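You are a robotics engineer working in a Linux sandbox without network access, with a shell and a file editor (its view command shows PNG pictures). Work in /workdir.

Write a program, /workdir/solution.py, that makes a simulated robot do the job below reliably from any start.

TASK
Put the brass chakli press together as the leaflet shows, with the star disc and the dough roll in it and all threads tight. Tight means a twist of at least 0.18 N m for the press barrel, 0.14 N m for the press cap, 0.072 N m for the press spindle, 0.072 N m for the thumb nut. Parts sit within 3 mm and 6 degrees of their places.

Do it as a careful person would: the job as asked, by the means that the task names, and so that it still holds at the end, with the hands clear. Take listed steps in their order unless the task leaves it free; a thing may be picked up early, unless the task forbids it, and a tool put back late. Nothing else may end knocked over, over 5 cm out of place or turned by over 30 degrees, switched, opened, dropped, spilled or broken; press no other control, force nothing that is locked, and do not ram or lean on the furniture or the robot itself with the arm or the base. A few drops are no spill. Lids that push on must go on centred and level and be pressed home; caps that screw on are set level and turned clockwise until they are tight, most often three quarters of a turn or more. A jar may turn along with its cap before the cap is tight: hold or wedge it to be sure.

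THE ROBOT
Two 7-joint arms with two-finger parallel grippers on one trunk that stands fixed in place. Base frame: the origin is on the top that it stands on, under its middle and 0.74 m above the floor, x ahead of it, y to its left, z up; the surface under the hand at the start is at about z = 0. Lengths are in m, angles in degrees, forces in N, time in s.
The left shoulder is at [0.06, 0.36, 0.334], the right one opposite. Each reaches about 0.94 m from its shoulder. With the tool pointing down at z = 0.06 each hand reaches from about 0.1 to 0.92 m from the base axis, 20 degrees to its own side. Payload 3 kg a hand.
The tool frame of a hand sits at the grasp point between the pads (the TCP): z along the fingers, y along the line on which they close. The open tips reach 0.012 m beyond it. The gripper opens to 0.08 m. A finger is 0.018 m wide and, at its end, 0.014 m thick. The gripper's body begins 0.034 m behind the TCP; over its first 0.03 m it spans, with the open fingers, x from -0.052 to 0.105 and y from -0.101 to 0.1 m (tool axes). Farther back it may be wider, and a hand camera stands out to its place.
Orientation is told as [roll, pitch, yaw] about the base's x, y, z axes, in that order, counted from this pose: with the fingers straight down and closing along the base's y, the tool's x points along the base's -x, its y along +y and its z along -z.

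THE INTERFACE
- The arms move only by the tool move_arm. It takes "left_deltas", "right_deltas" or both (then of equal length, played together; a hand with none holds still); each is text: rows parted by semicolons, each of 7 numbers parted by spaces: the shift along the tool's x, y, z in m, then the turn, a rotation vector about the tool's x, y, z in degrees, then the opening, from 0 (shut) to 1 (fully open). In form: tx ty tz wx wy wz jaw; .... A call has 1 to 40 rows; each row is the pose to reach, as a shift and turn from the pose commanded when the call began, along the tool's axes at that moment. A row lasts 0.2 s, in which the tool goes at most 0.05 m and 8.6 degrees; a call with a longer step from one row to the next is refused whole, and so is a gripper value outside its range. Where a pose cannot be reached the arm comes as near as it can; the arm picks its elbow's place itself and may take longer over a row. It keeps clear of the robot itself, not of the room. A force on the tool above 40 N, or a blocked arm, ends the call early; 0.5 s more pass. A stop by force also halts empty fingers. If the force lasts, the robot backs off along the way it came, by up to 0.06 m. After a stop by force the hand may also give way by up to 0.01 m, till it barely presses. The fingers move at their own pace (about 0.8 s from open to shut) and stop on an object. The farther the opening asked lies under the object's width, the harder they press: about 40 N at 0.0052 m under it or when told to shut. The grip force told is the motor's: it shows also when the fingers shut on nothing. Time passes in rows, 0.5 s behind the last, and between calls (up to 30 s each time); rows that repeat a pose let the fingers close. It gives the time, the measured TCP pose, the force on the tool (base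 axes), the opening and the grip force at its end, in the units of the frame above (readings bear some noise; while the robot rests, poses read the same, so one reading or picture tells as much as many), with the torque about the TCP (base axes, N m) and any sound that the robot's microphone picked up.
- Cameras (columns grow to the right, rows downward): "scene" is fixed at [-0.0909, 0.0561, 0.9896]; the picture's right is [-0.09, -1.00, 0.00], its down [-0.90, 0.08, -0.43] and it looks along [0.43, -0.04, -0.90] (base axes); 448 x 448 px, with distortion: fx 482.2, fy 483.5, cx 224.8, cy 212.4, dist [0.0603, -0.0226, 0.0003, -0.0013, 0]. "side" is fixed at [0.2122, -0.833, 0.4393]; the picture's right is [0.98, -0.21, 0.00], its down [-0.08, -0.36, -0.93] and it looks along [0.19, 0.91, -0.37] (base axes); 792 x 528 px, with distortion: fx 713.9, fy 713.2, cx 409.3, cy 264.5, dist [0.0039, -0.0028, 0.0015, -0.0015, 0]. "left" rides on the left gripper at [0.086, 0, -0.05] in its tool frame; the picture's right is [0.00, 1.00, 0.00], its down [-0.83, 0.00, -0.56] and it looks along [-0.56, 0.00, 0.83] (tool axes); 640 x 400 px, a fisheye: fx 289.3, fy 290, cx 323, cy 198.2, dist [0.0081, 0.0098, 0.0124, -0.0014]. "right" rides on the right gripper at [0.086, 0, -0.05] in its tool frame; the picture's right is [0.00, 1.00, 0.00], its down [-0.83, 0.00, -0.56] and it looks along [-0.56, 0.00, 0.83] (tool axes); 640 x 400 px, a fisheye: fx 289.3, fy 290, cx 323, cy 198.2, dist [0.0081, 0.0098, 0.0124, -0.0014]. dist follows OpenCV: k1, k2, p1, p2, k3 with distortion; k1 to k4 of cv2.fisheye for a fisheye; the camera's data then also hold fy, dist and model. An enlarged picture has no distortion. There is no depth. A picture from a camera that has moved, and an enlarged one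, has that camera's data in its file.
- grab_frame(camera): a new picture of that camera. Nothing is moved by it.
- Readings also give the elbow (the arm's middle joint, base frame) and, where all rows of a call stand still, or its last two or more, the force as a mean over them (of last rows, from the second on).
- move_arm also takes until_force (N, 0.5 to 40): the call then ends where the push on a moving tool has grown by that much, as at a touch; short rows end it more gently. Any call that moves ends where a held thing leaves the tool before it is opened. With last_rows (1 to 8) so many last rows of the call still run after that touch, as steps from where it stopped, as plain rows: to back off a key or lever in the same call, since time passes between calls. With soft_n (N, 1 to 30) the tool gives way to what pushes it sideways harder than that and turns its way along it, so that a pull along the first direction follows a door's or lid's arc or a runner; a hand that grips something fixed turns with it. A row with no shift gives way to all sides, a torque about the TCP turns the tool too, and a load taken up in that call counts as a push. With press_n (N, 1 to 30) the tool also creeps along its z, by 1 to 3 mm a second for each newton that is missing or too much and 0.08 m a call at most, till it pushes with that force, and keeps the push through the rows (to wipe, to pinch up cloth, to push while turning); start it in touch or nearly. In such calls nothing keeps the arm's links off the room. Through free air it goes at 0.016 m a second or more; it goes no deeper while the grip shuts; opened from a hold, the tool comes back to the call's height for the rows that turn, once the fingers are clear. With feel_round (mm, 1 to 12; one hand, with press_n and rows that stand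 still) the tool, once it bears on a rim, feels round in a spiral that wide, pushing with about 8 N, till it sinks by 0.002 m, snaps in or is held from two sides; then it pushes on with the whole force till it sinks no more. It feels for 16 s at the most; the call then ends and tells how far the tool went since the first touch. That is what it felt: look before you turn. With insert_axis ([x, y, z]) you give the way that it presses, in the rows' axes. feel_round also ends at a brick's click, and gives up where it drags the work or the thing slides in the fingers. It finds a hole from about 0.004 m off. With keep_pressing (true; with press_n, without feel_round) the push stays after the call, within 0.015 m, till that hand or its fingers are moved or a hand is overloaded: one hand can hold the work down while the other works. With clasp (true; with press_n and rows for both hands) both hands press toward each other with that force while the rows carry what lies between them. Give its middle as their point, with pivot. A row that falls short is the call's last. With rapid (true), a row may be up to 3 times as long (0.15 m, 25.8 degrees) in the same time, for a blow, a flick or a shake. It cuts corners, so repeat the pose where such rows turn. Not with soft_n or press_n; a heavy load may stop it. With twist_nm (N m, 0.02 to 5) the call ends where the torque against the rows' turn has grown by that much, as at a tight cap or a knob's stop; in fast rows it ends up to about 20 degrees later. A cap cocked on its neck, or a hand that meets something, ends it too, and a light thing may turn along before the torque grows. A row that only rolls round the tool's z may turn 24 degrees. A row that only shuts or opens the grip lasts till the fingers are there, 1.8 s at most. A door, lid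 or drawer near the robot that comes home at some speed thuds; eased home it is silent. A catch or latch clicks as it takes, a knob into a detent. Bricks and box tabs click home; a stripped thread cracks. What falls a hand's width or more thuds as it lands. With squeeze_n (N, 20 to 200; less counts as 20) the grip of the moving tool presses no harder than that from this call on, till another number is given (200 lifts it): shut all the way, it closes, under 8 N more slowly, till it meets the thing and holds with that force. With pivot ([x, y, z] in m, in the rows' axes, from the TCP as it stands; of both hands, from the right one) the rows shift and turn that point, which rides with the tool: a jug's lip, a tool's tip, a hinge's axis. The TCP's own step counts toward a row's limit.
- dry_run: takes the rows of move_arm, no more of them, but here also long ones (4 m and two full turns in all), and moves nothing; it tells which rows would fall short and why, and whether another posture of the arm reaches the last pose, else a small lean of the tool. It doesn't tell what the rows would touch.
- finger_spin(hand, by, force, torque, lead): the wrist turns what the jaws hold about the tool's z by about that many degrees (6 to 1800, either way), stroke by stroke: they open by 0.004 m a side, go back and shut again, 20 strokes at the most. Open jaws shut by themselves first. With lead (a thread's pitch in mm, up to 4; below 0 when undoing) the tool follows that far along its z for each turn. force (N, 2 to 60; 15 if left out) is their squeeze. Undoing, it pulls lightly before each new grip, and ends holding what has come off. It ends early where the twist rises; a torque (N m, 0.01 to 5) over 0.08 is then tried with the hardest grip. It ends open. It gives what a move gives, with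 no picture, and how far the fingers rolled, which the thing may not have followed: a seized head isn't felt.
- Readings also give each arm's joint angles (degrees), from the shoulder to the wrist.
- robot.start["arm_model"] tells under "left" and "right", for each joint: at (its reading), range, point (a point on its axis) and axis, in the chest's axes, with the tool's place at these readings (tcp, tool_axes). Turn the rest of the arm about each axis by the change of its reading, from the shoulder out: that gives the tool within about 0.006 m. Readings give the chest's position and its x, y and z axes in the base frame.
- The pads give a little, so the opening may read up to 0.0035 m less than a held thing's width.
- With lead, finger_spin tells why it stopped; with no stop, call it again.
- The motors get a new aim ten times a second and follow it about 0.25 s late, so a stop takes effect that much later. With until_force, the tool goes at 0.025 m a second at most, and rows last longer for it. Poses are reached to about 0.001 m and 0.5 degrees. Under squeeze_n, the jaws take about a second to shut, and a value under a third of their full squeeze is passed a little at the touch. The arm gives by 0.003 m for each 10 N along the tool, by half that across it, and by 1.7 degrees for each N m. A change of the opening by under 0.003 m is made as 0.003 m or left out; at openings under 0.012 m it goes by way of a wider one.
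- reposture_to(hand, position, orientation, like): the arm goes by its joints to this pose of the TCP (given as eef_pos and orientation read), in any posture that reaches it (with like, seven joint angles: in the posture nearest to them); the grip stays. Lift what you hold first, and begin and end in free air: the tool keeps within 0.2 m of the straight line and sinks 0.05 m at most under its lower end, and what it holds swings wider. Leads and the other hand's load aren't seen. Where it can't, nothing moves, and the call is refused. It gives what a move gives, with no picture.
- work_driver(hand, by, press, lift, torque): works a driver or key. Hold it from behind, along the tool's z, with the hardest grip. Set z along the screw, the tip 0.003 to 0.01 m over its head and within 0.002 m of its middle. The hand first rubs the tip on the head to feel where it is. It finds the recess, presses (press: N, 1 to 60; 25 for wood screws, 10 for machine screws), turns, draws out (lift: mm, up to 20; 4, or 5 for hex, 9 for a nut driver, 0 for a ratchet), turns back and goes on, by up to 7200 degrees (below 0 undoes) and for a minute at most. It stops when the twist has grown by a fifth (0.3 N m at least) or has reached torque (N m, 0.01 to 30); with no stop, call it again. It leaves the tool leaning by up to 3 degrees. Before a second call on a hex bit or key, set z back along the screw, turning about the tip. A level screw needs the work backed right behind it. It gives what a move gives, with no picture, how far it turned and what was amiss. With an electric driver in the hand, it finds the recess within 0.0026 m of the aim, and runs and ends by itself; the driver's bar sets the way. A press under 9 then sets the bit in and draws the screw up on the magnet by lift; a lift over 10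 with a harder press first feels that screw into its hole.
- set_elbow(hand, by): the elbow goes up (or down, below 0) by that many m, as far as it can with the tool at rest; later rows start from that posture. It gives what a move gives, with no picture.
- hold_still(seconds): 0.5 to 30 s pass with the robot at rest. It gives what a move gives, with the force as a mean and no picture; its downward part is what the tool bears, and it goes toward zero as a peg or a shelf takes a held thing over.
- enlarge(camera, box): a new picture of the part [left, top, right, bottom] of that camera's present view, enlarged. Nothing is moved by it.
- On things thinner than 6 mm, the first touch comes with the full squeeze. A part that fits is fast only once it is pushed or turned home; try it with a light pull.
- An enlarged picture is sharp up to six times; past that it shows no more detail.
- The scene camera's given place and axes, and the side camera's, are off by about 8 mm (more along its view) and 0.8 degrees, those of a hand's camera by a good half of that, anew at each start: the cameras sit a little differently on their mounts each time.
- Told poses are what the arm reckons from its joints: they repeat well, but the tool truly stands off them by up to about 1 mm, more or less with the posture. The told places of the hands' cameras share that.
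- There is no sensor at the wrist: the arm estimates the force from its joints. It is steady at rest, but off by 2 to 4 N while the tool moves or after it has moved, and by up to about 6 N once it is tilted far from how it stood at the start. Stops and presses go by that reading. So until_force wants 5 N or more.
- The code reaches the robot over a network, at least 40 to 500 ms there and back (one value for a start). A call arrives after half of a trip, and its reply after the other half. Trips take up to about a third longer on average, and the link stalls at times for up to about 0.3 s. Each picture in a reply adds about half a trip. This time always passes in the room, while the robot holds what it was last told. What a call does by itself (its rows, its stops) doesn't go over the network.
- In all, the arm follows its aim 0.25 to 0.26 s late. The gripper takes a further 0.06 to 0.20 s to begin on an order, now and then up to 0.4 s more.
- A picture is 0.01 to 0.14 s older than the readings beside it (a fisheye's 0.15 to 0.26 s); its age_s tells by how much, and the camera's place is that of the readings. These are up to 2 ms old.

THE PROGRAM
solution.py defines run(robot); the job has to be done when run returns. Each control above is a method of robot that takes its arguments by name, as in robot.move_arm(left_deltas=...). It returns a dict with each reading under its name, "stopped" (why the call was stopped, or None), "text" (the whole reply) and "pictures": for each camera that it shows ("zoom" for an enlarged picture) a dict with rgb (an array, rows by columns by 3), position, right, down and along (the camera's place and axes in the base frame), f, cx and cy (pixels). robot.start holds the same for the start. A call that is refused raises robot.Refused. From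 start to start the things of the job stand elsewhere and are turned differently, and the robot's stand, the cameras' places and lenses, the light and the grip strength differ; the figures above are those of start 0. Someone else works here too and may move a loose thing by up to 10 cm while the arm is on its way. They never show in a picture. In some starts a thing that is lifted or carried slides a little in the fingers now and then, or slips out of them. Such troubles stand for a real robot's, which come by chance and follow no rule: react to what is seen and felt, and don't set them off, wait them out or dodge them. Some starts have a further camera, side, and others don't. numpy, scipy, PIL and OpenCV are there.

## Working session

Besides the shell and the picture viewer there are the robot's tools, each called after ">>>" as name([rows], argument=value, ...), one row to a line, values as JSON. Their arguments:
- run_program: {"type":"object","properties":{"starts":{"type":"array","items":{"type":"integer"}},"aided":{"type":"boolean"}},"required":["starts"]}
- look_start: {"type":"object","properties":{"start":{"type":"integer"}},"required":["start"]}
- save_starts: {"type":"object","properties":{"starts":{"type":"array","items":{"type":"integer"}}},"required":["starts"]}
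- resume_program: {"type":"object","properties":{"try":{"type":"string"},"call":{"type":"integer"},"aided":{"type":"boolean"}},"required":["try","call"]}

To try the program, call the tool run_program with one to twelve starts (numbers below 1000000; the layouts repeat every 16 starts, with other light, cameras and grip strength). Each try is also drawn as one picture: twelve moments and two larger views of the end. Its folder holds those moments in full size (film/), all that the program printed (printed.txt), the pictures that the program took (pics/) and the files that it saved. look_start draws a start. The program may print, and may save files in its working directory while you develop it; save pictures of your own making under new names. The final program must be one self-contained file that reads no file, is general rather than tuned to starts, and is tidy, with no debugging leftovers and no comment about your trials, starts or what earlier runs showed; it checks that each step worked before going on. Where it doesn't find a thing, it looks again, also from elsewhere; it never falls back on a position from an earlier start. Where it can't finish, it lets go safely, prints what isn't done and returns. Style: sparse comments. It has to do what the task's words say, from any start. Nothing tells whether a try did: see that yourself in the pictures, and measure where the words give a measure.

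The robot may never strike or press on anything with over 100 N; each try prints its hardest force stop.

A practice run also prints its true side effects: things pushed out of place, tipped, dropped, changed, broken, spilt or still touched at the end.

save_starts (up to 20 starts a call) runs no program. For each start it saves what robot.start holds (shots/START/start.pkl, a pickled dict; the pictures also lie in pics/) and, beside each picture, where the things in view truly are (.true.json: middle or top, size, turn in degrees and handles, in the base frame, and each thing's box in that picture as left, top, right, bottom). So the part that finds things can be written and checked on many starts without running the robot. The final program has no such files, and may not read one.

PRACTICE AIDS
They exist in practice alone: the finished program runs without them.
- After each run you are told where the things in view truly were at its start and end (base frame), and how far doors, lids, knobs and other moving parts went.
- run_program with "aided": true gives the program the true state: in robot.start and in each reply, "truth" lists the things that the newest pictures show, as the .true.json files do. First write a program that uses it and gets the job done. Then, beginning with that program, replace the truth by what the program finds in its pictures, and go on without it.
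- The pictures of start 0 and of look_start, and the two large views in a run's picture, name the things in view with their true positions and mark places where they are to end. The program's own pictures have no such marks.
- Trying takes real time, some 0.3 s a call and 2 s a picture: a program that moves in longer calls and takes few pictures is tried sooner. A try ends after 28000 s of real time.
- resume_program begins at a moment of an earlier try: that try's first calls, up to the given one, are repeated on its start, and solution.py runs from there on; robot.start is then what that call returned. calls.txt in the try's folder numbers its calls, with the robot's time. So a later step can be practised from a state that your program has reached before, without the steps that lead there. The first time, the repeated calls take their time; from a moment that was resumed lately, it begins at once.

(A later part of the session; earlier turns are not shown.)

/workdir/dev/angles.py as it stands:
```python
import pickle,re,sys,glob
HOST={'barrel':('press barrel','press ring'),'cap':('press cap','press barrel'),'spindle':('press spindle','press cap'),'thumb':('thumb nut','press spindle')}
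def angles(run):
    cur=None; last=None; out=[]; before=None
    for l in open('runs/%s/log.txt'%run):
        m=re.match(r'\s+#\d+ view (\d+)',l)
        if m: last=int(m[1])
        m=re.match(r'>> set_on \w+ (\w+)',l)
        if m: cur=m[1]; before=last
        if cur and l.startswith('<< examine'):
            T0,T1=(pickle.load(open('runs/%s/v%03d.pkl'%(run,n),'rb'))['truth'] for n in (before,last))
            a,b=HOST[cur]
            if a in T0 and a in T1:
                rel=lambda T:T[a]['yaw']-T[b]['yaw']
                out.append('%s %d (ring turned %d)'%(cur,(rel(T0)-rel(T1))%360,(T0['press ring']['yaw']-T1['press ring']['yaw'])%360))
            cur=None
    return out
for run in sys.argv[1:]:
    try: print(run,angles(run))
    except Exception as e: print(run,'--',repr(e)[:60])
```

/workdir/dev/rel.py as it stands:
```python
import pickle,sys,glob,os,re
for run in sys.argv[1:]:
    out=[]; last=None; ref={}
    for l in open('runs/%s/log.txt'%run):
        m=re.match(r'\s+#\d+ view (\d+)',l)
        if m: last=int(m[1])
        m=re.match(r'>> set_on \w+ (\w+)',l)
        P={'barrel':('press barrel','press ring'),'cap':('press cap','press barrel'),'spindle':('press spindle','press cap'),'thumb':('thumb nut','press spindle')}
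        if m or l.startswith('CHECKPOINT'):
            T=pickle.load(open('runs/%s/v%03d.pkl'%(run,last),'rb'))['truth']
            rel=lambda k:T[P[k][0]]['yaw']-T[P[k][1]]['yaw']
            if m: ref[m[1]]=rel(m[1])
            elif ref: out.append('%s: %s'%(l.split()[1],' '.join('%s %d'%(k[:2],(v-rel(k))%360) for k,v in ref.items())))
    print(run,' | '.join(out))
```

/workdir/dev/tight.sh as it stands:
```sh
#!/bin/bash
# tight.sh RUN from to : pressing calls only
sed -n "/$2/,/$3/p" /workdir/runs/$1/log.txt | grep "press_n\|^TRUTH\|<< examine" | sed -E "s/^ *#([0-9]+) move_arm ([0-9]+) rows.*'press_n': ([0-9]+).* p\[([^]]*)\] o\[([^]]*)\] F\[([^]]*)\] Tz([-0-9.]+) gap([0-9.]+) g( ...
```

```bash
cd /workdir && for r in $(ls runs | grep ^061); do echo "== $r"; grep -h "passed its limit\|heard" runs/$r/log.txt | cut -c1-330 | sed 's/  */ /g; s/o\[[^]]*\]//; s/q\[[^]]*\]//'; done
```

```text
== 061_start112
 #377 move_arm 12 rows to 0 0 0 -0 -0 -170 0 {'press_n': 12, 'soft_n': 2} -> l t726.7 p[0.2383, 0.03, 0.1121]  F[-1.6, 0.4, 1.4] Tz-0.11 gap0.0215 g43.8  STOP in row 6 (left hand): the force on the tool passed its limit at 43 N (the readings are from after the stop); cmd 
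<< screw TROUBLE the left hand was stopped: stopped in row 6 (left hand): the force on the tool passed its limit at 43 N (the readings are from after the stop); the commanded pose is now the measured one
<< put_on TROUBLE the left hand was stopped: stopped in row 6 (left hand): the force on the tool passed its limit at 43 N (the readings are from after the stop); the commanded pose is now the measured one
<< complete TROUBLE the left hand was stopped: stopped in row 6 (left hand): the force on the tool passed its limit at 43 N (the readings are from after the stop); the commanded pose is now the measured one
== 061_start113
== 061_start114
== 061_start115
 #769 move_arm 4 rows to 0 0 0 0 0 30 0 {'press_n': 14.950000000000001, 'soft_n': 2} -> l t1229.9 p[0.2843, 0.0282, 0.1945]  F[-1.4, -0.9, 1.6] Tz0.10 gap0.0217 g31.8  STOP in row 4 (left hand): the force on the tool passed its limit at 40 N (the readings are from after the st
== 061_start118
== 061_start119
== 061_start120
== 061_start121
== 061_start122
== 061_start125
 #140 move_arm 1 rows to 0 0 0 0 0 0 0.8 -> l t211.0 p[0.368, -0.1037, 0.0845]  F[1.0, -1.6, -1.7] Tz-0.21 gap0.0638 g0.0  STOP in row 1 (left hand): the force on the tool passed its limit at 40 N (the readings are from after the stop); cmd 
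 #801 move_arm 4 rows to 0 0 0 0 0 30 0 {'press_n': 11.316, 'soft_n': 2} -> l t1305.7 p[0.2862, 0.0296, 0.1942]  F[2.2, -0.5, -1.0] Tz0.02 gap0.0217 g25.2  STOP in row 4 (left hand): the force on the tool passed its limit at 40 N (the readings are from after the stop); cmd 
== 061_start126
== 061_start127
```

```bash
cd /workdir && R=$(ls runs | grep ^061) && python3 dev/angles.py $R; python3 dev/rel.py $R | sed 's/barrel: .*| cap/cap/; s/| spindle.*//' | cut -c1-200;  dev/tight.sh 061_start127 "set_on . *.* thumb" "CHECKPOINT thumb" | sed 's/ o .* F / F /'
```

```text
061_start112 ['barrel 4 (ring turned 186)', 'cap 156 (ring turned 13)', 'spindle 44 (ring turned 236)', 'thumb 70 (ring turned 336)']
061_start113 ['barrel 3 (ring turned 186)', 'cap 346 (ring turned 182)', 'spindle 44 (ring turned 232)', 'thumb 55 (ring turned 341)']
061_start114 ['barrel 3 (ring turned 187)', 'cap 348 (ring turned 207)', 'spindle 44 (ring turned 243)', 'thumb 80 (ring turned 325)']
061_start115 ['barrel 1 (ring turned 188)', 'cap 349 (ring turned 224)', 'spindle 49 (ring turned 240)', 'thumb 70 (ring turned 44)']
061_start118 ['barrel 1 (ring turned 172)', 'cap 355 (ring turned 163)', 'spindle 44 (ring turned 220)', 'thumb 35 (ring turned 34)']
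061_start119 ['barrel 5 (ring turned 186)', 'cap 351 (ring turned 184)', 'spindle 47 (ring turned 246)', 'thumb 76 (ring turned 333)']
061_start120 ['barrel 4 (ring turned 186)', 'cap 351 (ring turned 203)', 'spindle 46 (ring turned 241)', 'thumb 70 (ring turned 333)']
061_start121 ['barrel 4 (ring turned 183)', 'cap 356 (ring turned 191)', 'spindle 46 (ring turned 243)', 'thumb 42 (ring turned 245)']
061_start122 ['barrel 6 (ring turned 184)', 'cap 346 (ring turned 192)', 'spindle 47 (ring turned 240)', 'thumb 68 (ring turned 6)']
061_start125 ['barrel 0 (ring turned 184)', 'cap 353 (ring turned 204)', 'spindle 45 (ring turned 228)', 'thumb 56 (ring turned 159)']
061_start126 ['barrel 2 (ring turned 182)', 'cap 348 (ring turned 190)', 'spindle 44 (ring turned 233)', 'thumb 50 (ring turned 348)']
061_start127 ['barrel 4 (ring turned 185)', 'cap 347 (ring turned 203)', 'spindle 44 (ring turned 251)', 'thumb 18 (ring turned 28)']
061_start112 cap: ba 6 ca 348 | lock: ba 16 ca 0 
061_start113 cap: ba 5 ca 346 | lock: ba 13 ca 1 
061_start114 cap: ba 5 ca 348 | lock: ba 14 ca 0 
061_start115 cap: ba 1 ca 349 | lock: ba 10 ca 0 
061_start118 cap: ba 2 ca 355 | lock: ba 14 ca 0 
061_start119 cap: ba 6 ca 351 | lock: ba 15 ca 0 
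061_start120 cap: ba 7 ca 351 | lock: ba 16 ca 0 
061_start121 cap: ba 7 ca 356 | lock: ba 13 ca 0 
061_start122 cap: ba 7 ca 346 | lock: ba 14 ca 0 
061_start125 cap: ba 2 ca 353 | lock: ba 10 ca 0 
061_start126 cap: ba 3 ca 348 | lock: ba 10 ca 359 
061_start127 cap: ba 6 ca 347 | lock: ba 15 ca 0 
636 r32 P6 p 0.2888, 0.024, 0.2023 F -3.5, -1.7, 5.9 T -0.09 0.0214 g42.9
642 r14 P6 p 0.2881, 0.0248, 0.2019 F -3.0, -2.5, 2.8 T -0.13 0.0221 g43.1
648 r14 P6 p 0.2885, 0.0247, 0.2018 F -0.7, -0.3, 6.1 T -0.06 0.0214 g43.4
654 r14 P6 p 0.2886, 0.0246, 0.2003 F -1.9, -1.0, 6.7 T 0.03 0.0216 g42.9
660 r14 P6 p 0.2878, 0.0251, 0.2 F -0.1, -1.3, 5.5 T -0.11 0.0221 g43.2
666 r14 P6 p 0.2881, 0.0252, 0.1994 F 1.4, -2.7, 8.2 T 0.06 0.0214 g43.1
672 r14 P6 p 0.2883, 0.0251, 0.1992 F -1.4, -1.7, 6.0 T -0.12 0.0218 g43.5
678 r14 P6 p 0.2885, 0.0251, 0.198 F -0.1, -2.1, 3.6 T 0.01 0.0221 g43.1
684 r12 P6 p 0.2885, 0.0253, 0.1965 F 0.0, -1.3, 5.1 T -0.02 0.0214 g43.0
699 r2 P8 p 0.2885, 0.0255, 0.1973 F -1.8, -3.2, 8.5 T -0.02 0.0218 g42.9
700 r4 P15 p 0.2884, 0.0254, 0.1972 F -0.9, -3.4, 11.7 T 0.15 0.0218 g42.8
701 r4 P15 p 0.2883, 0.0252, 0.197 F -0.1, -0.7, 14.1 T -0.03 0.0218 g43.7
702 r4 P15 p 0.2881, 0.0256, 0.1965 F 1.0, -1.7, 14.6 T -0.10 0.0216 g43.0
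703 r4 P15 p 0.2886, 0.0255, 0.1963 F 0.1, -0.9, 12.9 T -0.10 0.0214 g43.1
704 r4 P15 p 0.289, 0.025, 0.1958 F 0.2, -1.6, 14.7 T -0.11 0.0214 g42.6
705 r4 P15 p 0.2888, 0.0252, 0.1956 F 1.7, -1.0, 14.1 T 0.01 0.0214 g42.7
706 r4 P15 p 0.289, 0.0254, 0.1954 F 1.6, -0.9, 13.5 T -0.25 0.0214 g42.9
707 r4 P15 p 0.2892, 0.0255, 0.1952 F -0.9, -0.8, 14.1 T -0.04 0.0214 g43.2
713 r2 P8 p 0.2896, 0.0258, 0.1967 F -0.1, -2.6, 9.1 T -0.26 0.0216 g43.2
714 r4 P15 p 0.2901, 0.0272, 0.1964 F 2.7, -1.8, 12.3 T -0.30 0.0214 g42.7
715 r4 P15 p 0.2901, 0.0267, 0.1962 F -1.1, -3.6, 16.7 T 0.05 0.0214 g43.0
716 r4 P15 p 0.2904, 0.0265, 0.1962 F -0.7, -0.3, 14.8 T -0.29 0.0214 g42.9
717 r4 P15 p 0.2909, 0.0268, 0.196 F -0.4, -3.1, 14.4 T -0.25 0.0214 g42.8
718 r4 P15 p 0.2904, 0.027, 0.1958 F -0.1, -2.3, 14.5 T 0.07 0.0214 g42.7
719 r4 P15 p 0.2903, 0.0265, 0.1957 F 1.6, -2.7, 14.7 T -0.26 0.0214 g42.7
720 r4 P15 p 0.2899, 0.027, 0.1952 F 1.9, -2.3, 14.5 T -0.07 0.0214 g43.5
721 r4 P15 p 0.2901, 0.0265, 0.1951 F 1.7, -2.6, 15.7 T -0.02 0.0214 g42.6
<< examine 0.5s thumb nut  foot [290.4  26.2 182.8] lean 0.0 axis [-0.  0.  1.] head 0.2 q 0.84
```

```bash
cd /workdir && for s in 112 113 119 122; do echo "== $s"; n=$(grep -n "REFUSED the dough" runs/061_start$s/log.txt | head -1 | cut -d: -f1); sed -n "$((n-9)),$((n+14))p" runs/061_start$s/log.txt | grep -v "fit(\|^TRUTH" | cut -c1-250 | sed 's/  */ /g; s/o\[[^]]*\]//; s/q\[[^]]*\]//; s/like.*now//'; done
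```

```text
== 112
 #214 move_arm 9 rows to 0.0001 0.0004 0.041 0.1 0.1 0.32 0.69 {'until_force': 8.0} -> r t422.1 p[0.2465, 0.3057, 0.0633]  F[-3.8, -1.5, 0.7] Tz-0.15 gap0.0559 g0.0  
 #215 move_arm 3 rows to 0.0001 -0.0005 0.0052 -0.2 -0.2 -0.18 0.69 {'until_force': 8.0} -> r t423.6 p[0.2475, 0.3065, 0.0582]  F[-1.8, 0.3, 0.9] Tz-0.13 gap0.0559 g0.1  
 #216 move_arm 3 rows to -0.0003 0.0004 0.0031 0.2 0.1 -0.18 0.69 {'until_force': 8.0} -> r t425.1 p[0.2472, 0.3067, 0.0559]  F[-1.8, 0.0, 1.1] Tz-0.02 gap0.0559 g0.1  
 #217 move_arm 1 rows to 0 0 0 0 0 0 0.45 -> r t426.5 p[0.2471, 0.3067, 0.056]  F[-1.7, 0.1, 1.3] Tz-0.04 gap0.0363 g1.6  
 #218 hold_still {'seconds': 0.5} -> r t427.9 p[0.2471, 0.3067, 0.056]  F[-1.8, 0.1, 1.4] Tz-0.04 gap0.0363 g1.8  
 #219 hold_still {'seconds': 0.5} -> r t429.3 p[0.2471, 0.3067, 0.056]  F[-1.8, 0.2, 1.4] Tz-0.04 gap0.0363 g1.9  
 #220 hold_still {'seconds': 0.5} -> r t430.6 p[0.2471, 0.3067, 0.056]  F[-1.8, 0.1, 1.4] Tz-0.04 gap0.0363 g2.2  
 #222 hold_still {'seconds': 1.0} -> r t433.5 p[0.2471, 0.3062, 0.0581]  F[-2.3, 0.3, -2.5] Tz0.09 gap0.0363 g2.1  
 #222 move_arm REFUSED the dough roll slipped in the hand  r t433.5 p[0.2471, 0.3062, 0.0581]  F[-2.3, 0.3, -2.5] Tz0.09 gap0.0363 g2.1  
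<< pick_up TROUBLE the dough roll slipped in the hand
<< fetch TROUBLE the dough roll slipped in the hand
<< put_on TROUBLE the dough roll slipped in the hand
<< complete TROUBLE the dough roll slipped in the hand
>> complete dough roll
>> recover dough roll
>> back_off right
 #223 move_arm 4 rows to -0.0001 0.0001 -0.06 0 0 0 0.45 -> r t435.4 p[0.2476, 0.3062, 0.1188]  F[-1.9, -0.1, -1.1] Tz0.07 gap0.0363 g1.8  
<< back_off 0.0s 
 #224 reposture_to -> r t438.3 p[0.2365, 0.0295, 0.2349]  F[-2.0, -0.4, -0.4] Tz0.02 gap0.0363 g1.9  
 #225 hold_still {'seconds': 0.5} -> r t439.6 p[0.2366, 0.0298, 0.2348]  F[-1.9, -0.5, -0.8] Tz0.03 gap0.0363 g2.1  
 #226 view 49
 #227 reposture_to -> r t443.7 p[0.2365, 0.0297, 0.2345]  F[-0.8, -0.6, -0.6] Tz-0.07 gap0.0363 g1.6  
== 113
 #209 move_arm 9 rows to -0 0.0001 0.0412 -0.1 -0.1 -0.04 0.69 {'until_force': 8.0} -> r t315.9 p[0.2486, 0.3573, 0.0645]  F[0.2, -2.0, 1.8] Tz-0.12 gap0.0559 g0.1  
 #210 move_arm 3 rows to 0.0002 0.0001 0.0059 -0.1 -0.1 -0.04 0.69 {'until_force': 8.0} -> r t317.1 p[0.2493, 0.3572, 0.0583]  F[0.4, -3.3, 1.8] Tz-0.12 gap0.0559 g0.0  
 #211 move_arm 2 rows to -0.0003 0.0002 0.0027 0.2 0.4 -0.14 0.69 {'until_force': 8.0} -> r t318.1 p[0.2489, 0.357, 0.0558]  F[-0.3, -3.2, 1.1] Tz-0.09 gap0.0559 g0.0  
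 #212 move_arm 1 rows to 0 0 0 0 0 0 0.45 -> r t319.1 p[0.2489, 0.357, 0.0557]  F[-0.3, -3.2, 1.1] Tz-0.10 gap0.0364 g1.8  
 #213 hold_still {'seconds': 0.5} -> r t320.1 p[0.2489, 0.357, 0.0557]  F[-0.3, -3.2, 0.8] Tz-0.08 gap0.0364 g1.2  
 #214 hold_still {'seconds': 0.5} -> r t321.2 p[0.2489, 0.357, 0.0557]  F[-0.5, -3.2, 0.9] Tz-0.10 gap0.0364 g0.8  
 #215 hold_still {'seconds': 0.5} -> r t322.3 p[0.2489, 0.357, 0.0557]  F[-0.4, -3.3, 1.0] Tz-0.10 gap0.0364 g1.5  
 #217 hold_still {'seconds': 1.0} -> r t324.4 p[0.2484, 0.357, 0.0598]  F[0.2, -2.1, 1.0] Tz-0.02 gap0.0364 g1.9  
 #217 move_arm REFUSED the dough roll slipped in the hand  r t324.4 p[0.2484, 0.357, 0.0598]  F[0.2, -2.1, 1.0] Tz-0.02 gap0.0364 g1.9  
<< pick_up TROUBLE the dough roll slipped in the hand
<< fetch TROUBLE the dough roll slipped in the hand
<< put_on TROUBLE the dough roll slipped in the hand
<< complete TROUBLE the dough roll slipped in the hand
>> complete dough roll
>> recover dough roll
>> back_off right
 #218 move_arm 4 rows to 0.0001 -0.0001 -0.06 0 0 0 0.45 -> r t325.9 p[0.2483, 0.3574, 0.1198]  F[0.0, -1.7, 3.1] Tz-0.01 gap0.0364 g1.2  
<< back_off 0.0s 
 #219 reposture_to -> r t328.4 p[0.2891, 0.1255, 0.2345]  F[-1.0, -0.8, 0.7] Tz-0.09 gap0.0364 g1.6  
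 #220 hold_still {'seconds': 0.5} -> r t329.4 p[0.2889, 0.1259, 0.2344]  F[-1.0, -0.8, 0.5] Tz-0.07 gap0.0364 g1.7  
 #221 view 48
 #222 reposture_to -> r t332.7 p[0.2888, 0.1259, 0.2345]  F[-0.4, -1.1, 1.0] Tz-0.06 gap0.0364 g1.1  
== 119
 #243 move_arm 9 rows to -0.0002 -0.0004 0.0413 0.16 0.62 0.06 0.69 {'until_force': 8.0} -> r t418.8 p[0.1567, 0.2512, 0.0285]  F[-3.2, -0.7, -1.1] Tz0.02 gap0.0558 g0.0  
 #244 move_arm 3 rows to -0.0001 0.0002 0.0053 -0.19 0.12 -0.31 0.69 {'until_force': 8.0} -> r t420.1 p[0.1554, 0.2515, 0.0243]  F[-2.2, -0.6, -0.8] Tz0.02 gap0.0558 g0.1  
 #245 move_arm 3 rows to -0.0005 0.0001 0.0039 -0 0.12 0.15 0.69 {'until_force': 8.0} -> r t421.4 p[0.1535, 0.2525, 0.0203]  F[-1.9, -0.5, 0.7] Tz-0.16 gap0.0558 g0.0  
 #246 move_arm 1 rows to 0 0 0 0 0 0 0.45 -> r t422.5 p[0.1535, 0.2525, 0.0204]  F[-2.0, -0.8, 1.1] Tz-0.17 gap0.0360 g3.9  
 #247 hold_still {'seconds': 0.5} -> r t423.7 p[0.1535, 0.2525, 0.0204]  F[-2.1, -1.1, 0.7] Tz-0.18 gap0.0357 g3.4  
 #248 hold_still {'seconds': 0.5} -> r t424.9 p[0.1535, 0.2525, 0.0204]  F[-1.9, -0.9, 0.8] Tz-0.18 gap0.0357 g4.2  
 #249 hold_still {'seconds': 0.5} -> r t426.1 p[0.1535, 0.2525, 0.0204]  F[-2.1, -0.9, 0.8] Tz-0.18 gap0.0357 g3.0  
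 #251 hold_still {'seconds': 1.0} -> r t428.4 p[0.1535, 0.2527, 0.0211]  F[-1.9, 0.3, -0.9] Tz-0.11 gap0.0357 g3.3  
 #251 move_arm REFUSED the dough roll slipped in the hand  r t428.4 p[0.1535, 0.2527, 0.0211]  F[-1.9, 0.3, -0.9] Tz-0.11 gap0.0357 g3.3  
<< pick_up TROUBLE the dough roll slipped in the hand
<< fetch TROUBLE the dough roll slipped in the hand
<< put_on TROUBLE the dough roll slipped in the hand
<< complete TROUBLE the dough roll slipped in the hand
>> complete dough roll
>> recover dough roll
>> back_off right
 #252 move_arm 5 rows to -0.0223 -0.0001 -0.0557 0 0 0 0.45 -> r t430.1 p[0.1536, 0.2523, 0.0806]  F[-1.6, -0.6, -1.0] Tz0.19 gap0.0357 g3.2  
<< back_off 0.0s 
>> put_away right
 #253 reposture_to -> r t432.6 p[0.4203, 0.2521, 0.2999]  F[-1.6, -0.5, -1.6] Tz-0.03 gap0.0357 g3.4  
 #254 reposture_to -> r t435.2 p[0.3502, -0.1398, 0.0886]  F[-1.1, -2.6, -5.1] Tz0.13 gap0.0357 g3.3  
>> let_down right 
== 122
 #273 move_arm 9 rows to 0.0001 -0.0001 0.0408 0.1 0.2 0.61 0.69 {'until_force': 8.0} -> r t518.2 p[0.2302, 0.1396, 0.0652]  F[0.8, 0.3, 1.3] Tz0.01 gap0.0558 g0.0  
 #274 move_arm 4 rows to -0.0001 -0.0003 0.0064 -0.2 -0.2 0.21 0.69 {'until_force': 8.0} -> r t519.9 p[0.2311, 0.1397, 0.0588]  F[0.3, 1.9, 1.3] Tz0.05 gap0.0558 g0.0  
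 #275 move_arm 3 rows to -0.0004 0.0003 0.003 0.1 -0 -0.09 0.69 {'until_force': 8.0} -> r t521.4 p[0.2308, 0.1401, 0.0557]  F[-0.3, -0.2, 0.0] Tz-0.02 gap0.0558 g0.2  
 #276 move_arm 1 rows to 0 0 0 0 0 0 0.45 -> r t522.7 p[0.2308, 0.1401, 0.0556]  F[-0.3, -0.3, 0.1] Tz-0.03 gap0.0364 g2.3  
 #277 hold_still {'seconds': 0.5} -> r t524.1 p[0.2308, 0.1401, 0.0556]  F[-0.3, -0.3, -0.2] Tz-0.01 gap0.0363 g1.5  
 #278 hold_still {'seconds': 0.5} -> r t525.5 p[0.2308, 0.1401, 0.0556]  F[-0.4, -0.3, -0.1] Tz-0.03 gap0.0363 g1.7  
 #279 hold_still {'seconds': 0.5} -> r t526.9 p[0.2308, 0.1401, 0.0556]  F[-0.4, -0.3, -0.2] Tz-0.02 gap0.0363 g1.8  
 #281 hold_still {'seconds': 1.0} -> r t529.8 p[0.2307, 0.1402, 0.0604]  F[1.1, 1.1, -0.3] Tz-0.05 gap0.0363 g1.6  
 #281 move_arm REFUSED the dough roll slipped in the hand  r t529.8 p[0.2307, 0.1402, 0.0604]  F[1.1, 1.1, -0.3] Tz-0.05 gap0.0363 g1.6  
<< pick_up TROUBLE the dough roll slipped in the hand
<< fetch TROUBLE the dough roll slipped in the hand
<< put_on TROUBLE the dough roll slipped in the hand
<< complete TROUBLE the dough roll slipped in the hand
>> complete dough roll
>> recover dough roll
>> back_off right
 #282 move_arm 5 rows to 0 0.0001 -0.06 0 0 0 0.45 -> r t531.7 p[0.2304, 0.1396, 0.1207]  F[-0.3, 0.2, -1.2] Tz0.00 gap0.0363 g1.6  
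<< back_off 0.0s 
 #283 reposture_to -> r t533.9 p[0.2857, -0.0218, 0.2345]  F[0.3, 0.1, -1.8] Tz0.18 gap0.0363 g1.9  
 #284 hold_still {'seconds': 0.5} -> r t535.3 p[0.2857, -0.0214, 0.2344]  F[0.4, 0.1, -1.9] Tz0.18 gap0.0363 g1.5  
 #285 view 56
 #286 reposture_to -> r t539.3 p[0.2855, -0.0214, 0.2346]  F[-0.1, 0.0, -1.1] Tz-0.02 gap0.0363 g1.7  
```

```bash
cd /workdir && awk '/#361 /,/#379 /' runs/061_start112/log.txt | grep "#" | cut -c1-260 | sed 's/  */ /g; s/gap[0-9.]* g[0-9.]*//'; echo; awk '/#128 /,/#146 /' runs/061_start125/log.txt | grep -v "fit(" | cut -c1-260 | sed 's/  */ /g'
```

```text
 #361 move_arm 2 rows to -0.0002 0.0001 0.0021 0.15 -0.31 0 0 {'until_force': 6.0} -> l t688.1 p[0.237, 0.0286, 0.1273] o[-0.4, 0.3, 6.7] F[-1.2, -0.9, -0.6] Tz-0.18  q[62, -4, 0, 161, 1, 23, 68] 
 #362 move_arm 2 rows to -0.0004 0 0.0023 -0.25 0.19 -0 0 {'until_force': 6.0} -> l t689.4 p[0.2375, 0.0284, 0.1251] o[0.1, 0.3, 6.7] F[-0.7, -1.0, -0.9] Tz-0.12  q[62, -3, 0, 160, 1, 23, 68] 
 #363 move_arm 1 rows to 0 0.0001 0.0041 0.25 0.19 -0 0 {'until_force': 6.0} -> l t690.5 p[0.2377, 0.0286, 0.1216] o[-0.5, 0.7, 6.6] F[-1.7, 0.4, -0.3] Tz-0.09  q[62, -3, 0, 161, 2, 22, 66] 
 #364 move_arm 4 rows to 0.0001 0.0001 0.0066 -0.35 -0.22 -0.1 0 {'until_force': 6.0} -> l t692.4 p[0.2372, 0.0289, 0.1163] o[0.0, 0.8, 6.7] F[-2.2, 1.0, 0.3] Tz-0.12  q[62, -2, 0, 160, 2, 22, 67] STOP in row 4 (left hand): the force on the to
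 #365 move_arm 32 rows to -0.0002 -0.0006 -0 1.68 -0 -119.99 0 {'press_n': 12, 'soft_n': 2} -> l t699.6 p[0.2372, 0.0288, 0.1148] o[-0.4, 2.4, 126.7] F[-2.2, 0.5, 10.1] Tz-0.04  q[60, -2, 2, 162, -2, 17, -169] 
 #366 move_arm 1 rows to 0 0 0 0 0 0 0.58 -> l t701.5 p[0.2373, 0.029, 0.1147] o[-0.4, 2.4, 126.8] F[-2.4, -0.6, -1.0] Tz-0.03  q[60, -2, 2, 162, -2, 17, -169] 
 #367 move_arm 3 rows to 0 0 -0.0308 0 0 0 0.58 -> l t703.1 p[0.2351, 0.0307, 0.141] o[-1.0, 2.2, 126.7] F[-1.1, -2.0, -1.3] Tz-0.12  q[60, -7, 2, 162, -3, 23, -169] 
 #368 move_arm 12 rows to 0 0 0 0 0 116.3 0.58 -> l t706.4 p[0.2353, 0.031, 0.1409] o[-1.5, -1.8, 10.7] F[-0.4, -2.2, -1.5] Tz0.01  q[32, -9, 33, 162, 8, 23, 68] 
 #369 move_arm 6 rows to -0.0009 -0.002 0.0263 -1.5 1.8 -0.02 0.58 {'until_force': 10} -> l t708.5 p[0.2373, 0.0279, 0.1147] o[0.2, -0.1, 10.3] F[-1.9, 0.1, 0.2] Tz-0.17  q[29, -2, 33, 160, 2, 21, 71] 
 #370 move_arm 1 rows to 0 0 0 0 0 0 0 -> l t710.0 p[0.2373, 0.0282, 0.1147] o[0.1, 0.0, 10.2] F[-1.7, 1.3, 0.6] Tz-0.10  q[29, -2, 33, 160, 2, 21, 70] 
 #371 move_arm 14 rows to 0 0 0 -0 -0 -120 0 {'press_n': 12, 'soft_n': 2} -> l t714.1 p[0.2377, 0.0291, 0.1128] o[-0.1, 0.7, 130.3] F[-0.1, -1.1, 11.1] Tz-0.16  q[32, -1, 30, 161, 1, 19, -168] 
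 #372 move_arm 1 rows to 0 0 0 0 0 0 0.59 -> l t716.0 p[0.2376, 0.0291, 0.1127] o[-0.1, 0.7, 130.4] F[-2.1, -0.6, 0.7] Tz-0.17  q[32, -1, 30, 161, 1, 19, -168] 
 #373 move_arm 3 rows to 0 0 -0.0308 0 0 0 0.59 -> l t717.5 p[0.236, 0.0308, 0.1394] o[-0.2, 0.4, 130.3] F[-1.7, -0.8, -1.1] Tz-0.07  q[34, -8, 29, 161, 8, 25, -173] 
 #374 move_arm 12 rows to 0 0 0 0 0 111.8 0.59 -> l t721.0 p[0.2363, 0.0303, 0.1399] o[-0.6, -0.6, 18.9] F[-1.6, -1.6, -1.1] Tz-0.07  q[0, -15, 68, 160, 29, 28, 60] 
 #375 move_arm 6 rows to -0.0007 -0.0013 0.0266 -0.6 0.6 -0 0.59 {'until_force': 10} -> l t723.1 p[0.2374, 0.0293, 0.1134] o[0.0, 0.4, 18.6] F[-1.3, -0.3, 0.9] Tz-0.10  q[-15, -5, 80, 160, 15, 21, 69] 
 #376 move_arm 1 rows to 0 0 0 0 0 0 0 -> l t724.6 p[0.2374, 0.0298, 0.1122] o[0.2, 0.3, 18.6] F[-2.3, -0.1, 1.2] Tz-0.12  q[-16, -5, 81, 160, 14, 21, 70] 
 #377 move_arm 12 rows to 0 0 0 -0 -0 -170 0 {'press_n': 12, 'soft_n': 2} -> l t726.7 p[0.2383, 0.03, 0.1121] o[0.7, 0.5, -26.3] F[-1.6, 0.4, 1.4] Tz-0.11  q[-10, -2, 73, 160, 5, 22, 32] STOP in row 6 (left hand): the force on the tool passed 
 #378 move_arm 1 rows to 0 0 0 0 0 0 0.42 -> l t728.1 p[0.2375, 0.0298, 0.112] o[0.7, 0.5, -26.4] F[-0.5, 0.2, -1.8] Tz-0.10  q[-10, -2, 73, 160, 6, 21, 32] 
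 #379 move_arm 5 rows to 0 0 -0.0648 0 0 0 0.42 -> l t730.0 p[0.2381, 0.0283, 0.1768] o[0.7, 0.5, -26.4] F[-1.8, -1.6, -1.8] Tz-0.16  q[9, -21, 58, 158, 29, 38, 14] 

 #128 move_arm 9 rows to 0.0001 0.0001 0.0408 0.1 0.14 -0.09 0.82 {'until_force': 8.0} -> l t193.7 p[0.3613, -0.0925, 0.041] o[0.0, 30.1, -119.2] F[1.1, 1.0, -0.4] Tz-0.02 gap0.0660 g0.1 q[59, 36, 4, 112, -34, 55, -31] 
 #129 move_arm 4 rows to -0.0002 -0.0001 0.0061 -0 0.14 -0.09 0.82 {'until_force': 8.0} -> l t195.1 p[0.3625, -0.09, 0.0356] o[0.1, 30.5, -118.7] F[1.8, 0.0, -0.2] Tz-0.04 gap0.0660 g0.0 q[59, 37, 4, 112, -34, 54, -30] 
 #130 move_arm 3 rows to -0 -0 0.003 -0.16 -0.26 0.34 0.82 {'until_force': 8.0} -> l t196.3 p[0.363, -0.089, 0.0334] o[0.1, 30.5, -119.2] F[0.7, -1.0, 0.1] Tz-0.17 gap0.0660 g0.1 q[59, 37, 4, 113, -35, 54, -31] 
 #131 move_arm 1 rows to 0 0 0 0 0 0 0 -> l t197.8 p[0.3631, -0.0879, 0.0322] o[0.0, 30.2, -119.3] F[1.0, -0.2, -1.2] Tz0.00 gap0.0498 g24.9 q[59, 37, 4, 113, -34, 54, -31] 
 #132 move_arm 3 rows to 0.006 0 -0.0104 0 0 0 0 -> l t198.9 p[0.3633, -0.0886, 0.045] o[0.0, 30.1, -119.3] F[2.5, 0.1, -2.8] Tz-0.09 gap0.0498 g25.1 q[58, 35, 4, 113, -34, 54, -32] 
 #133 move_arm 4 rows to 0.0291 0 -0.0502 0 0 0 0 -> l t200.3 p[0.3631, -0.0891, 0.1034] o[0.0, 30.1, -119.3] F[1.5, 0.3, -2.6] Tz-0.04 gap0.0498 g25.1 q[58, 28, 5, 115, -32, 60, -34] 
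<< pick_up 0.2s 
>> set_down left 
 #134 reposture_to -> l t204.0 p[0.3687, -0.1024, 0.1339] o[-0.1, -54.8, -120.0] F[1.0, -3.7, -4.0] Tz-0.24 gap0.0498 g25.0 q[22, 23, 24, 128, 75, 45, -140] 
 #135 hold_still {'seconds': 0.5} -> l t205.1 p[0.3684, -0.1024, 0.1338] o[-0.1, -54.7, -120.1] F[0.9, -3.7, -3.9] Tz-0.23 gap0.0498 g25.0 q[22, 23, 24, 128, 75, 45, -140] 
 #136 view 38
>> measure_load left 
<< measure_load 0.1s barrel foot [64.7 -0.4 36.8] lean 120.5 axis [-0.862 0.003 -0.508] head -0.1 q 0.80
>> let_down left 
 #137 move_arm 9 rows to 0.0323 0.0004 0.0237 -0.21 0.21 0.12 0 {'until_force': 6.0} -> l t207.8 p[0.369, -0.1034, 0.094] o[-0.1, -54.7, -120.1] F[1.7, -2.7, -4.2] Tz-0.20 gap0.0498 g24.8 q[22, 29, 24, 126, 76, 43, -144] 
 #138 move_arm 4 rows to 0.005 -0.0004 0.0038 -0.21 0.21 0.12 0 {'until_force': 6.0} -> l t209.2 p[0.3683, -0.1032, 0.0877] o[0.8, -54.8, -120.3] F[0.9, -2.7, -3.5] Tz-0.36 gap0.0498 g25.1 q[22, 30, 24, 126, 78, 42, -146] 
 #139 move_arm 2 rows to 0.0023 0.0001 0.0018 0.53 0.31 0 0 {'until_force': 6.0} -> l t210.2 p[0.3681, -0.1035, 0.0846] o[0.0, -54.3, -120.1] F[0.9, -3.0, -3.6] Tz-0.31 gap0.0498 g25.2 q[22, 31, 24, 126, 77, 42, -145] 
 #140 move_arm 1 rows to 0 0 0 0 0 0 0.8 -> l t211.0 p[0.368, -0.1037, 0.0845] o[0.0, -54.2, -120.1] F[1.0, -1.6, -1.7] Tz-0.21 gap0.0638 g0.0 q[22, 31, 24, 126, 77, 42, -145] STOP in row 1 (left hand): the force on the tool passed its limit at 40 N (the re
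 #141 move_arm 4 rows to 0 0 -0.05 0 0 0 0.8 -> l t212.4 p[0.3884, -0.0689, 0.1134] o[0.0, -54.1, -120.1] F[0.8, -2.5, -1.6] Tz-0.33 gap0.0638 g0.2 q[19, 25, 22, 129, 73, 47, -143] 
<< let_down 0.0s 
<< set_down 0.2s 
>> likely_hand barrel
>> plan_pick barrel 
<< plan_pick 0.4s barrel foot [ 369.8 -100.1 8. ] lean 0.0 axis [-0. -0. 1.] head -0.0 q 0.80 | pick right cost 0.9 around 90 slant 0 open 66
<< likely_hand 0.4s 
 #142 move_arm 1 rows to 0 0 0 0 0 0 1 -> r t213.7 p[0.2616, -0.2866, 0.6721] o[-0.2, 0.0, 65.1] F[-1.4, 1.0, 1.4] Tz0.10 gap0.0800 g0.1 q[20, -45, 0, 105, 0, 120, -45] 
>> inspect right barrel
 #143 reposture_to -> l t217.1 p[0.261, 0.2869, 0.6724] o[0.1, -0.2, -65.0] F[1.8, 0.1, 0.0] Tz0.04 gap0.0638 g0.0 q[20, -45, 0, 105, 0, 120, -45] 
 #144 reposture_to -> r t219.9 p[0.3697, -0.0995, 0.1683] o[0.1, -0.1, 80.2] F[-0.7, 0.2, 1.9] Tz-0.03 gap0.0800 g0.0 q[28, -7, 12, 155, 3, 32, -42] 
 #145 hold_still {'seconds': 0.5} -> r t221.0 p[0.3697, -0.0996, 0.1682] o[0.0, -0.1, 80.0] F[0.3, 0.7, 1.5] Tz-0.00 gap0.0800 g0.0 q[28, -7, 13, 155, 3, 32, -42] 
 #146 view 39
```

```bash
cd /workdir && grep -o -h "STOP in row.*passed its limit at [0-9]* N" runs/0[3-6]*/log.txt | grep -o "[0-9]* N$" | sort -n | uniq -c; grep -l "passed its limit at \([6-9][0-9]\|[0-9][0-9][0-9]\) N" runs/*/log.txt; for s in 112 113 115 118 121 122 125; do echo "== $s"; grep -A400 "REFUSED the dough" runs/061_start$s/log.txt | grep "<< measure_load" | head -2 | cut -c1-120; done; for s in 114 120 121 125; do echo "== $s"; n=$(grep -n "TROUBLE the hand met\|TROUBLE .* is not where" runs/061_start$s/log.txt | head -1 | cut -d: -f1); sed -n "$((n-7)),$((n+8))p" runs/061_start$s/log.txt | cut -c1-420 | sed 's/  */ /g; s/q\[[^]]*\]//; s/like.*now//'; done
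```

```text
     93 40 N
      1 41 N
      1 43 N
      1 44 N
      1 50 N
== 112
<< measure_load 0.2s dough roll foot [ 0.1  0.1 48.4] lean 179.9 axis [-0.002  0.002 -1.   ] head -29.7 q 1.00
<< measure_load 0.1s dough roll foot [ 0.6  0.1 48.2] lean 179.9 axis [-0.002  0.002 -1.   ] head -29.7 q 1.00
== 113
<< measure_load 0.2s dough roll foot [ 0.1  0.2 48.1] lean 179.9 axis [ 0.002 -0.002 -1.   ] head -15.1 q 1.00
<< measure_load 0.1s dough roll foot [ 0.3 -0.1 48. ] lean 179.9 axis [ 0.002 -0.002 -1.   ] head -15.1 q 1.00
== 115
<< measure_load 0.2s dough roll foot [ 0.8 -0.3 50.1] lean 180.0 axis [ 0.  0. -1.] head -14.9 q 1.00
<< measure_load 0.1s dough roll foot [ 0.9  0.2 49.3] lean 180.0 axis [ 0.  0. -1.] head -14.9 q 1.00
== 118
<< measure_load 0.2s dough roll foot [ 0.1  0.1 47.3] lean 179.6 axis [ 0.005  0.003 -1.   ] head -44.7 q 0.99
<< measure_load 0.1s dough roll foot [ 0.2  0.3 47.3] lean 179.6 axis [ 0.005  0.003 -1.   ] head -44.7 q 0.99
== 121
<< measure_load 0.2s dough roll foot [ 1.4 -0.3 50.7] lean 179.6 axis [-0.005  0.003 -1.   ] head -44.7 q 1.00
<< measure_load 0.1s dough roll foot [ 1.6 -0.8 54.7] lean 179.6 axis [-0.005  0.003 -1.   ] head -44.7 q 1.00
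== 122
<< measure_load 0.2s dough roll foot [ 0.1  0.1 47.9] lean 180.0 axis [ 0.  0. -1.] head -60.1 q 1.00
<< measure_load 0.1s dough roll foot [ 0.2  0.  47.8] lean 180.0 axis [ 0.  0. -1.] head -60.1 q 1.00
== 125
<< measure_load 0.2s dough roll foot [ 0.4 -0.1 47.9] lean 179.9 axis [ 0.    -0.002 -1.   ] head -60.0 q 1.00
<< measure_load 0.1s dough roll foot [ 0.7 -0.  47.8] lean 179.9 axis [ 0.    -0.002 -1.   ] head -60.0 q 1.00
== 114
 #126 hold_still {'seconds': 0.5} -> l t215.5 p[0.4354, -0.1043, 0.0802] o[14.8, 0.1, -89.6] F[0.5, -0.3, 1.8] Tz0.03 gap0.0661 g0.1  
 #127 view 37
 fit(pick_up) barrel foot [ 450.5 -148.5 25.3] lean 89.8 axis [-0.011 1. 0.003] head -90.6 q 0.67
 fit(pick_up) barrel foot [ 450.6 -148.8 25.3] lean 90.1 axis [-0.011 1. -0.001] head 109.9 q 0.67
 #128 move_arm 9 rows to 0.0003 0.0002 0.0409 -0.23 -0.11 -0.27 0.82 {'until_force': 8.0} -> l t218.5 p[0.4463, -0.1039, 0.041] o[15.2, 0.2, -89.1] F[-0.9, -0.4, 1.3] Tz-0.10 gap0.0661 g0.0  
 #129 move_arm 4 rows to 0 -0.0003 0.0062 0.17 -0.33 0.19 0.82 {'until_force': 8.0} -> l t220.0 p[0.4477, -0.1039, 0.0352] o[15.0, -0.4, -89.6] F[0.9, -0.7, 2.6] Tz-0.14 gap0.0661 g0.2  
 #130 move_arm 3 rows to 0.0001 -0.0002 0.0032 -0.03 0.38 -0.14 0.82 {'until_force': 8.0} -> l t221.6 p[0.4479, -0.1037, 0.0346] o[15.4, -0.1, -89.5] F[0.3, 1.1, 0.8] Tz-0.16 gap0.0661 g0.1  STOP in row 3 (left hand): the force on the tool changed by as much as was asked; cmd now lies on the row's line, as 
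<< pick_up TROUBLE the hand met something on its way to the barrel
<< fetch TROUBLE the hand met something on its way to the barrel
<< put_on TROUBLE the hand met something on its way to the barrel
<< complete TROUBLE the hand met something on its way to the barrel
>> complete barrel
TRUTH ring [285, 30] t0 z[0, 14] | star disc [286, 30] t0 z[3, 5] | dough roll [301, 283] t0 z[8, 58] | piston [305, 367] t0 z[8, 41] | crank [176, -249] t11 z[0, 53] | barrel [450, -104] t90 z[-2, 52] | cap [276, -76] t0 z[8, 35] | spindle [360, -250] t0 z[8, 110] | thumb nut [403, -230] t0 z[8, 25] | sieve disc [365, 182] t0 z[22, 24] | ribbon disc [366, 322] t0 z[22, 24]
>> recover barrel
>> back_off left
 #131 move_arm 1 rows to 0 0 0 0 0 0 0.98 -> l t222.7 p[0.4475, -0.104, 0.0352] o[15.4, -0.1, -89.5] F[0.1, 0.8, 2.6] Tz-0.17 gap0.0780 g0.2  
== 120
<< plan_pick 0.3s dough roll foot [204.6 140.1 7.7] lean 0.0 axis [ 0. -0. 1.] head 0.0 q 1.00 | pick right cost 2.4 around 150 slant 0 open 56
>> pick_up dough roll 
 #220 move_arm 1 rows to 0 0 0 0 0 0 0.69 -> r t359.2 p[0.2043, 0.1401, 0.1273] o[0.0, 0.2, 60.0] F[2.3, 1.4, -1.0] Tz0.04 gap0.0561 g0.1  
 #221 reposture_to -> r t361.9 p[0.2045, 0.1402, 0.1059] o[0.0, 0.0, 150.0] F[0.1, 1.1, 0.9] Tz-0.03 gap0.0561 g0.0  
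 #222 hold_still {'seconds': 0.5} -> r t363.0 p[0.2044, 0.1402, 0.1059] o[0.0, 0.0, 149.8] F[0.1, 1.1, 0.9] Tz-0.03 gap0.0561 g0.0  
 #223 view 49
 fit(pick_up) dough roll foot [204.6 140.1 7.7] lean 0.0 axis [ 0. -0. 1.] head 0.0 q 0.00
<< pick_up TROUBLE the dough roll is not where it was
<< fetch TROUBLE the dough roll is not where it was
<< put_on TROUBLE the dough roll is not where it was
<< complete TROUBLE the dough roll is not where it was
>> complete dough roll
TRUTH ring [231, -16] t0 z[0, 14] | star disc [230, -16] t0 z[3, 5] | dough roll [286, 173] t0 z[8, 58] | piston [244, 294] t0 z[8, 41] | crank [402, -187] t88 z[-2, 21] | barrel [231, -16] t0 z[5, 95] | cap [141, -216] t16 z[-3, 45] | spindle [310, -300] t0 z[8, 110] | thumb nut [332, -344] t0 z[8, 25] | sieve disc [315, 125] t0 z[22, 24] | ribbon disc [315, 265] t0 z[22, 24]
>> recover dough roll
>> back_off right
 #224 move_arm 1 rows to 0 0 0 0 0 0 0.85 -> r t364.3 p[0.2044, 0.1402, 0.1059] o[0.0, 0.0, 149.8] F[0.2, 1.0, 0.9] Tz-0.04 gap0.0680 g0.1  
== 121
<< plan_pick 5.3s thumb nut foot [ 427.1 -170.3 11.5] lean 90.0 axis [ 0.993 0.117 -0. ] head 6.7 q 0.91 | pick right cost 1.8 around 180 slant -90 open 39
>> pick_up thumb nut 
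 #648 move_arm 1 rows to 0 0 0 0 0 0 0.49 -> r t1030.9 p[0.4372, -0.1693, 0.0916] o[-0.1, 0.1, -19.8] F[0.2, -0.3, 0.9] Tz-0.00 gap0.0386 g0.1  
 #649 reposture_to -> r t1032.3 p[0.4358, -0.1693, 0.07] o[-0.2, 0.2, 6.8] F[2.1, 0.2, 0.9] Tz-0.01 gap0.0386 g0.1  
 #650 hold_still {'seconds': 0.5} -> r t1033.4 p[0.4357, -0.1692, 0.0701] o[-0.2, 0.2, 6.6] F[2.3, 0.3, 0.8] Tz-0.02 gap0.0386 g0.1  
 #651 view 104
 fit(pick_up) thumb nut foot [ 427.1 -170.3 11.5] lean 90.0 axis [ 0.993 0.117 -0. ] head 6.7 q 0.00
<< pick_up TROUBLE the thumb nut is not where it was
<< fetch TROUBLE the thumb nut is not where it was
<< put_on TROUBLE the thumb nut is not where it was
<< complete TROUBLE the thumb nut is not where it was
>> complete thumb nut
TRUTH ring [284, 28] t0 z[0, 14] | star disc [283, 28] t0 z[3, 5] | dough roll [284, 30] t0 z[5, 55] | piston [284, 28] t0 z[55, 88] | crank [288, -2] t4 z[166, 214] | barrel [284, 28] t0 z[5, 95] | cap [284, 28] t0 z[85, 112] | spindle [284, 28] t0 z[88, 190] | thumb nut [482, -248] t90 z[-3, 25] | sieve disc [365, 175] t0 z[22, 24] | ribbon disc [365, 315] t0 z[22, 24]
>> recover thumb nut
>> back_off right
 #652 move_arm 1 rows to 0 0 0 0 0 0 0.63 -> r t1034.5 p[0.4357, -0.1692, 0.0701] o[-0.2, 0.2, 6.6] F[2.2, 0.4, 0.9] Tz-0.02 gap0.0508 g0.0  
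== 125
 fit(inspect) thumb nut foot [ 309.6 -314.2 13.2] lean 122.0 axis [ 0.823 0.206 -0.53 ] head 104.1 q 0.00
 fit(inspect) thumb nut foot [ 315.2 -320. 13.2] lean 122.0 axis [ 0.232 0.816 -0.53 ] head 164.1 q 0.00
 fit(inspect) thumb nut foot [ 323. -318. 13.2] lean 122.0 axis [-0.59 0.609 -0.53 ] head -135.9 q 0.00
 fit(inspect) thumb nut foot [ 325.2 -310.3 13.2] lean 122.0 axis [-0.823 -0.206 -0.53 ] head -75.9 q 0.00
 fit(inspect) thumb nut foot [ 319.6 -304.5 13.2] lean 122.0 axis [-0.232 -0.816 -0.53 ] head -15.9 q 0.00
 fit(inspect) thumb nut foot [ 311.8 -306.4 13.2] lean 122.0 axis [ 0.59 -0.609 -0.53 ] head 44.1 q 0.00
 fit(inspect) thumb nut foot [ 317.4 -312.2 13.7] lean 180.0 axis [ 0. 0. -1.] head 104.1 q 0.00
<< inspect TROUBLE the thumb nut is not where it was
<< fetch TROUBLE the thumb nut is not where it was
<< put_on TROUBLE the thumb nut is not where it was
<< complete TROUBLE the thumb nut is not where it was
>> complete thumb nut
TRUTH ring [285, 28] t0 z[0, 14] | star disc [284, 29] t0 z[3, 5] | dough roll [285, 27] t0 z[5, 55] | piston [285, 27] t0 z[55, 88] | crank [297, 1] t4 z[166, 214] | barrel [285, 28] t0 z[5, 95] | cap [285, 28] t0 z[85, 112] | spindle [285, 28] t0 z[88, 190] | thumb nut [267, -379] t0 z[0, 17] | sieve disc [365, 175] t0 z[22, 24] | ribbon disc [365, 315] t0 z[22, 24]
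>> recover thumb nut
>> back_off left
 #635 move_arm 1 rows to 0 0 0 0 0 0 1 -> l t1016.4 p[0.3173, -0.312, 0.0873] o[0.0, -0.1, 140.2] F[0.4, 0.6, -0.4] Tz0.04 gap0.0795 g0.1  
```

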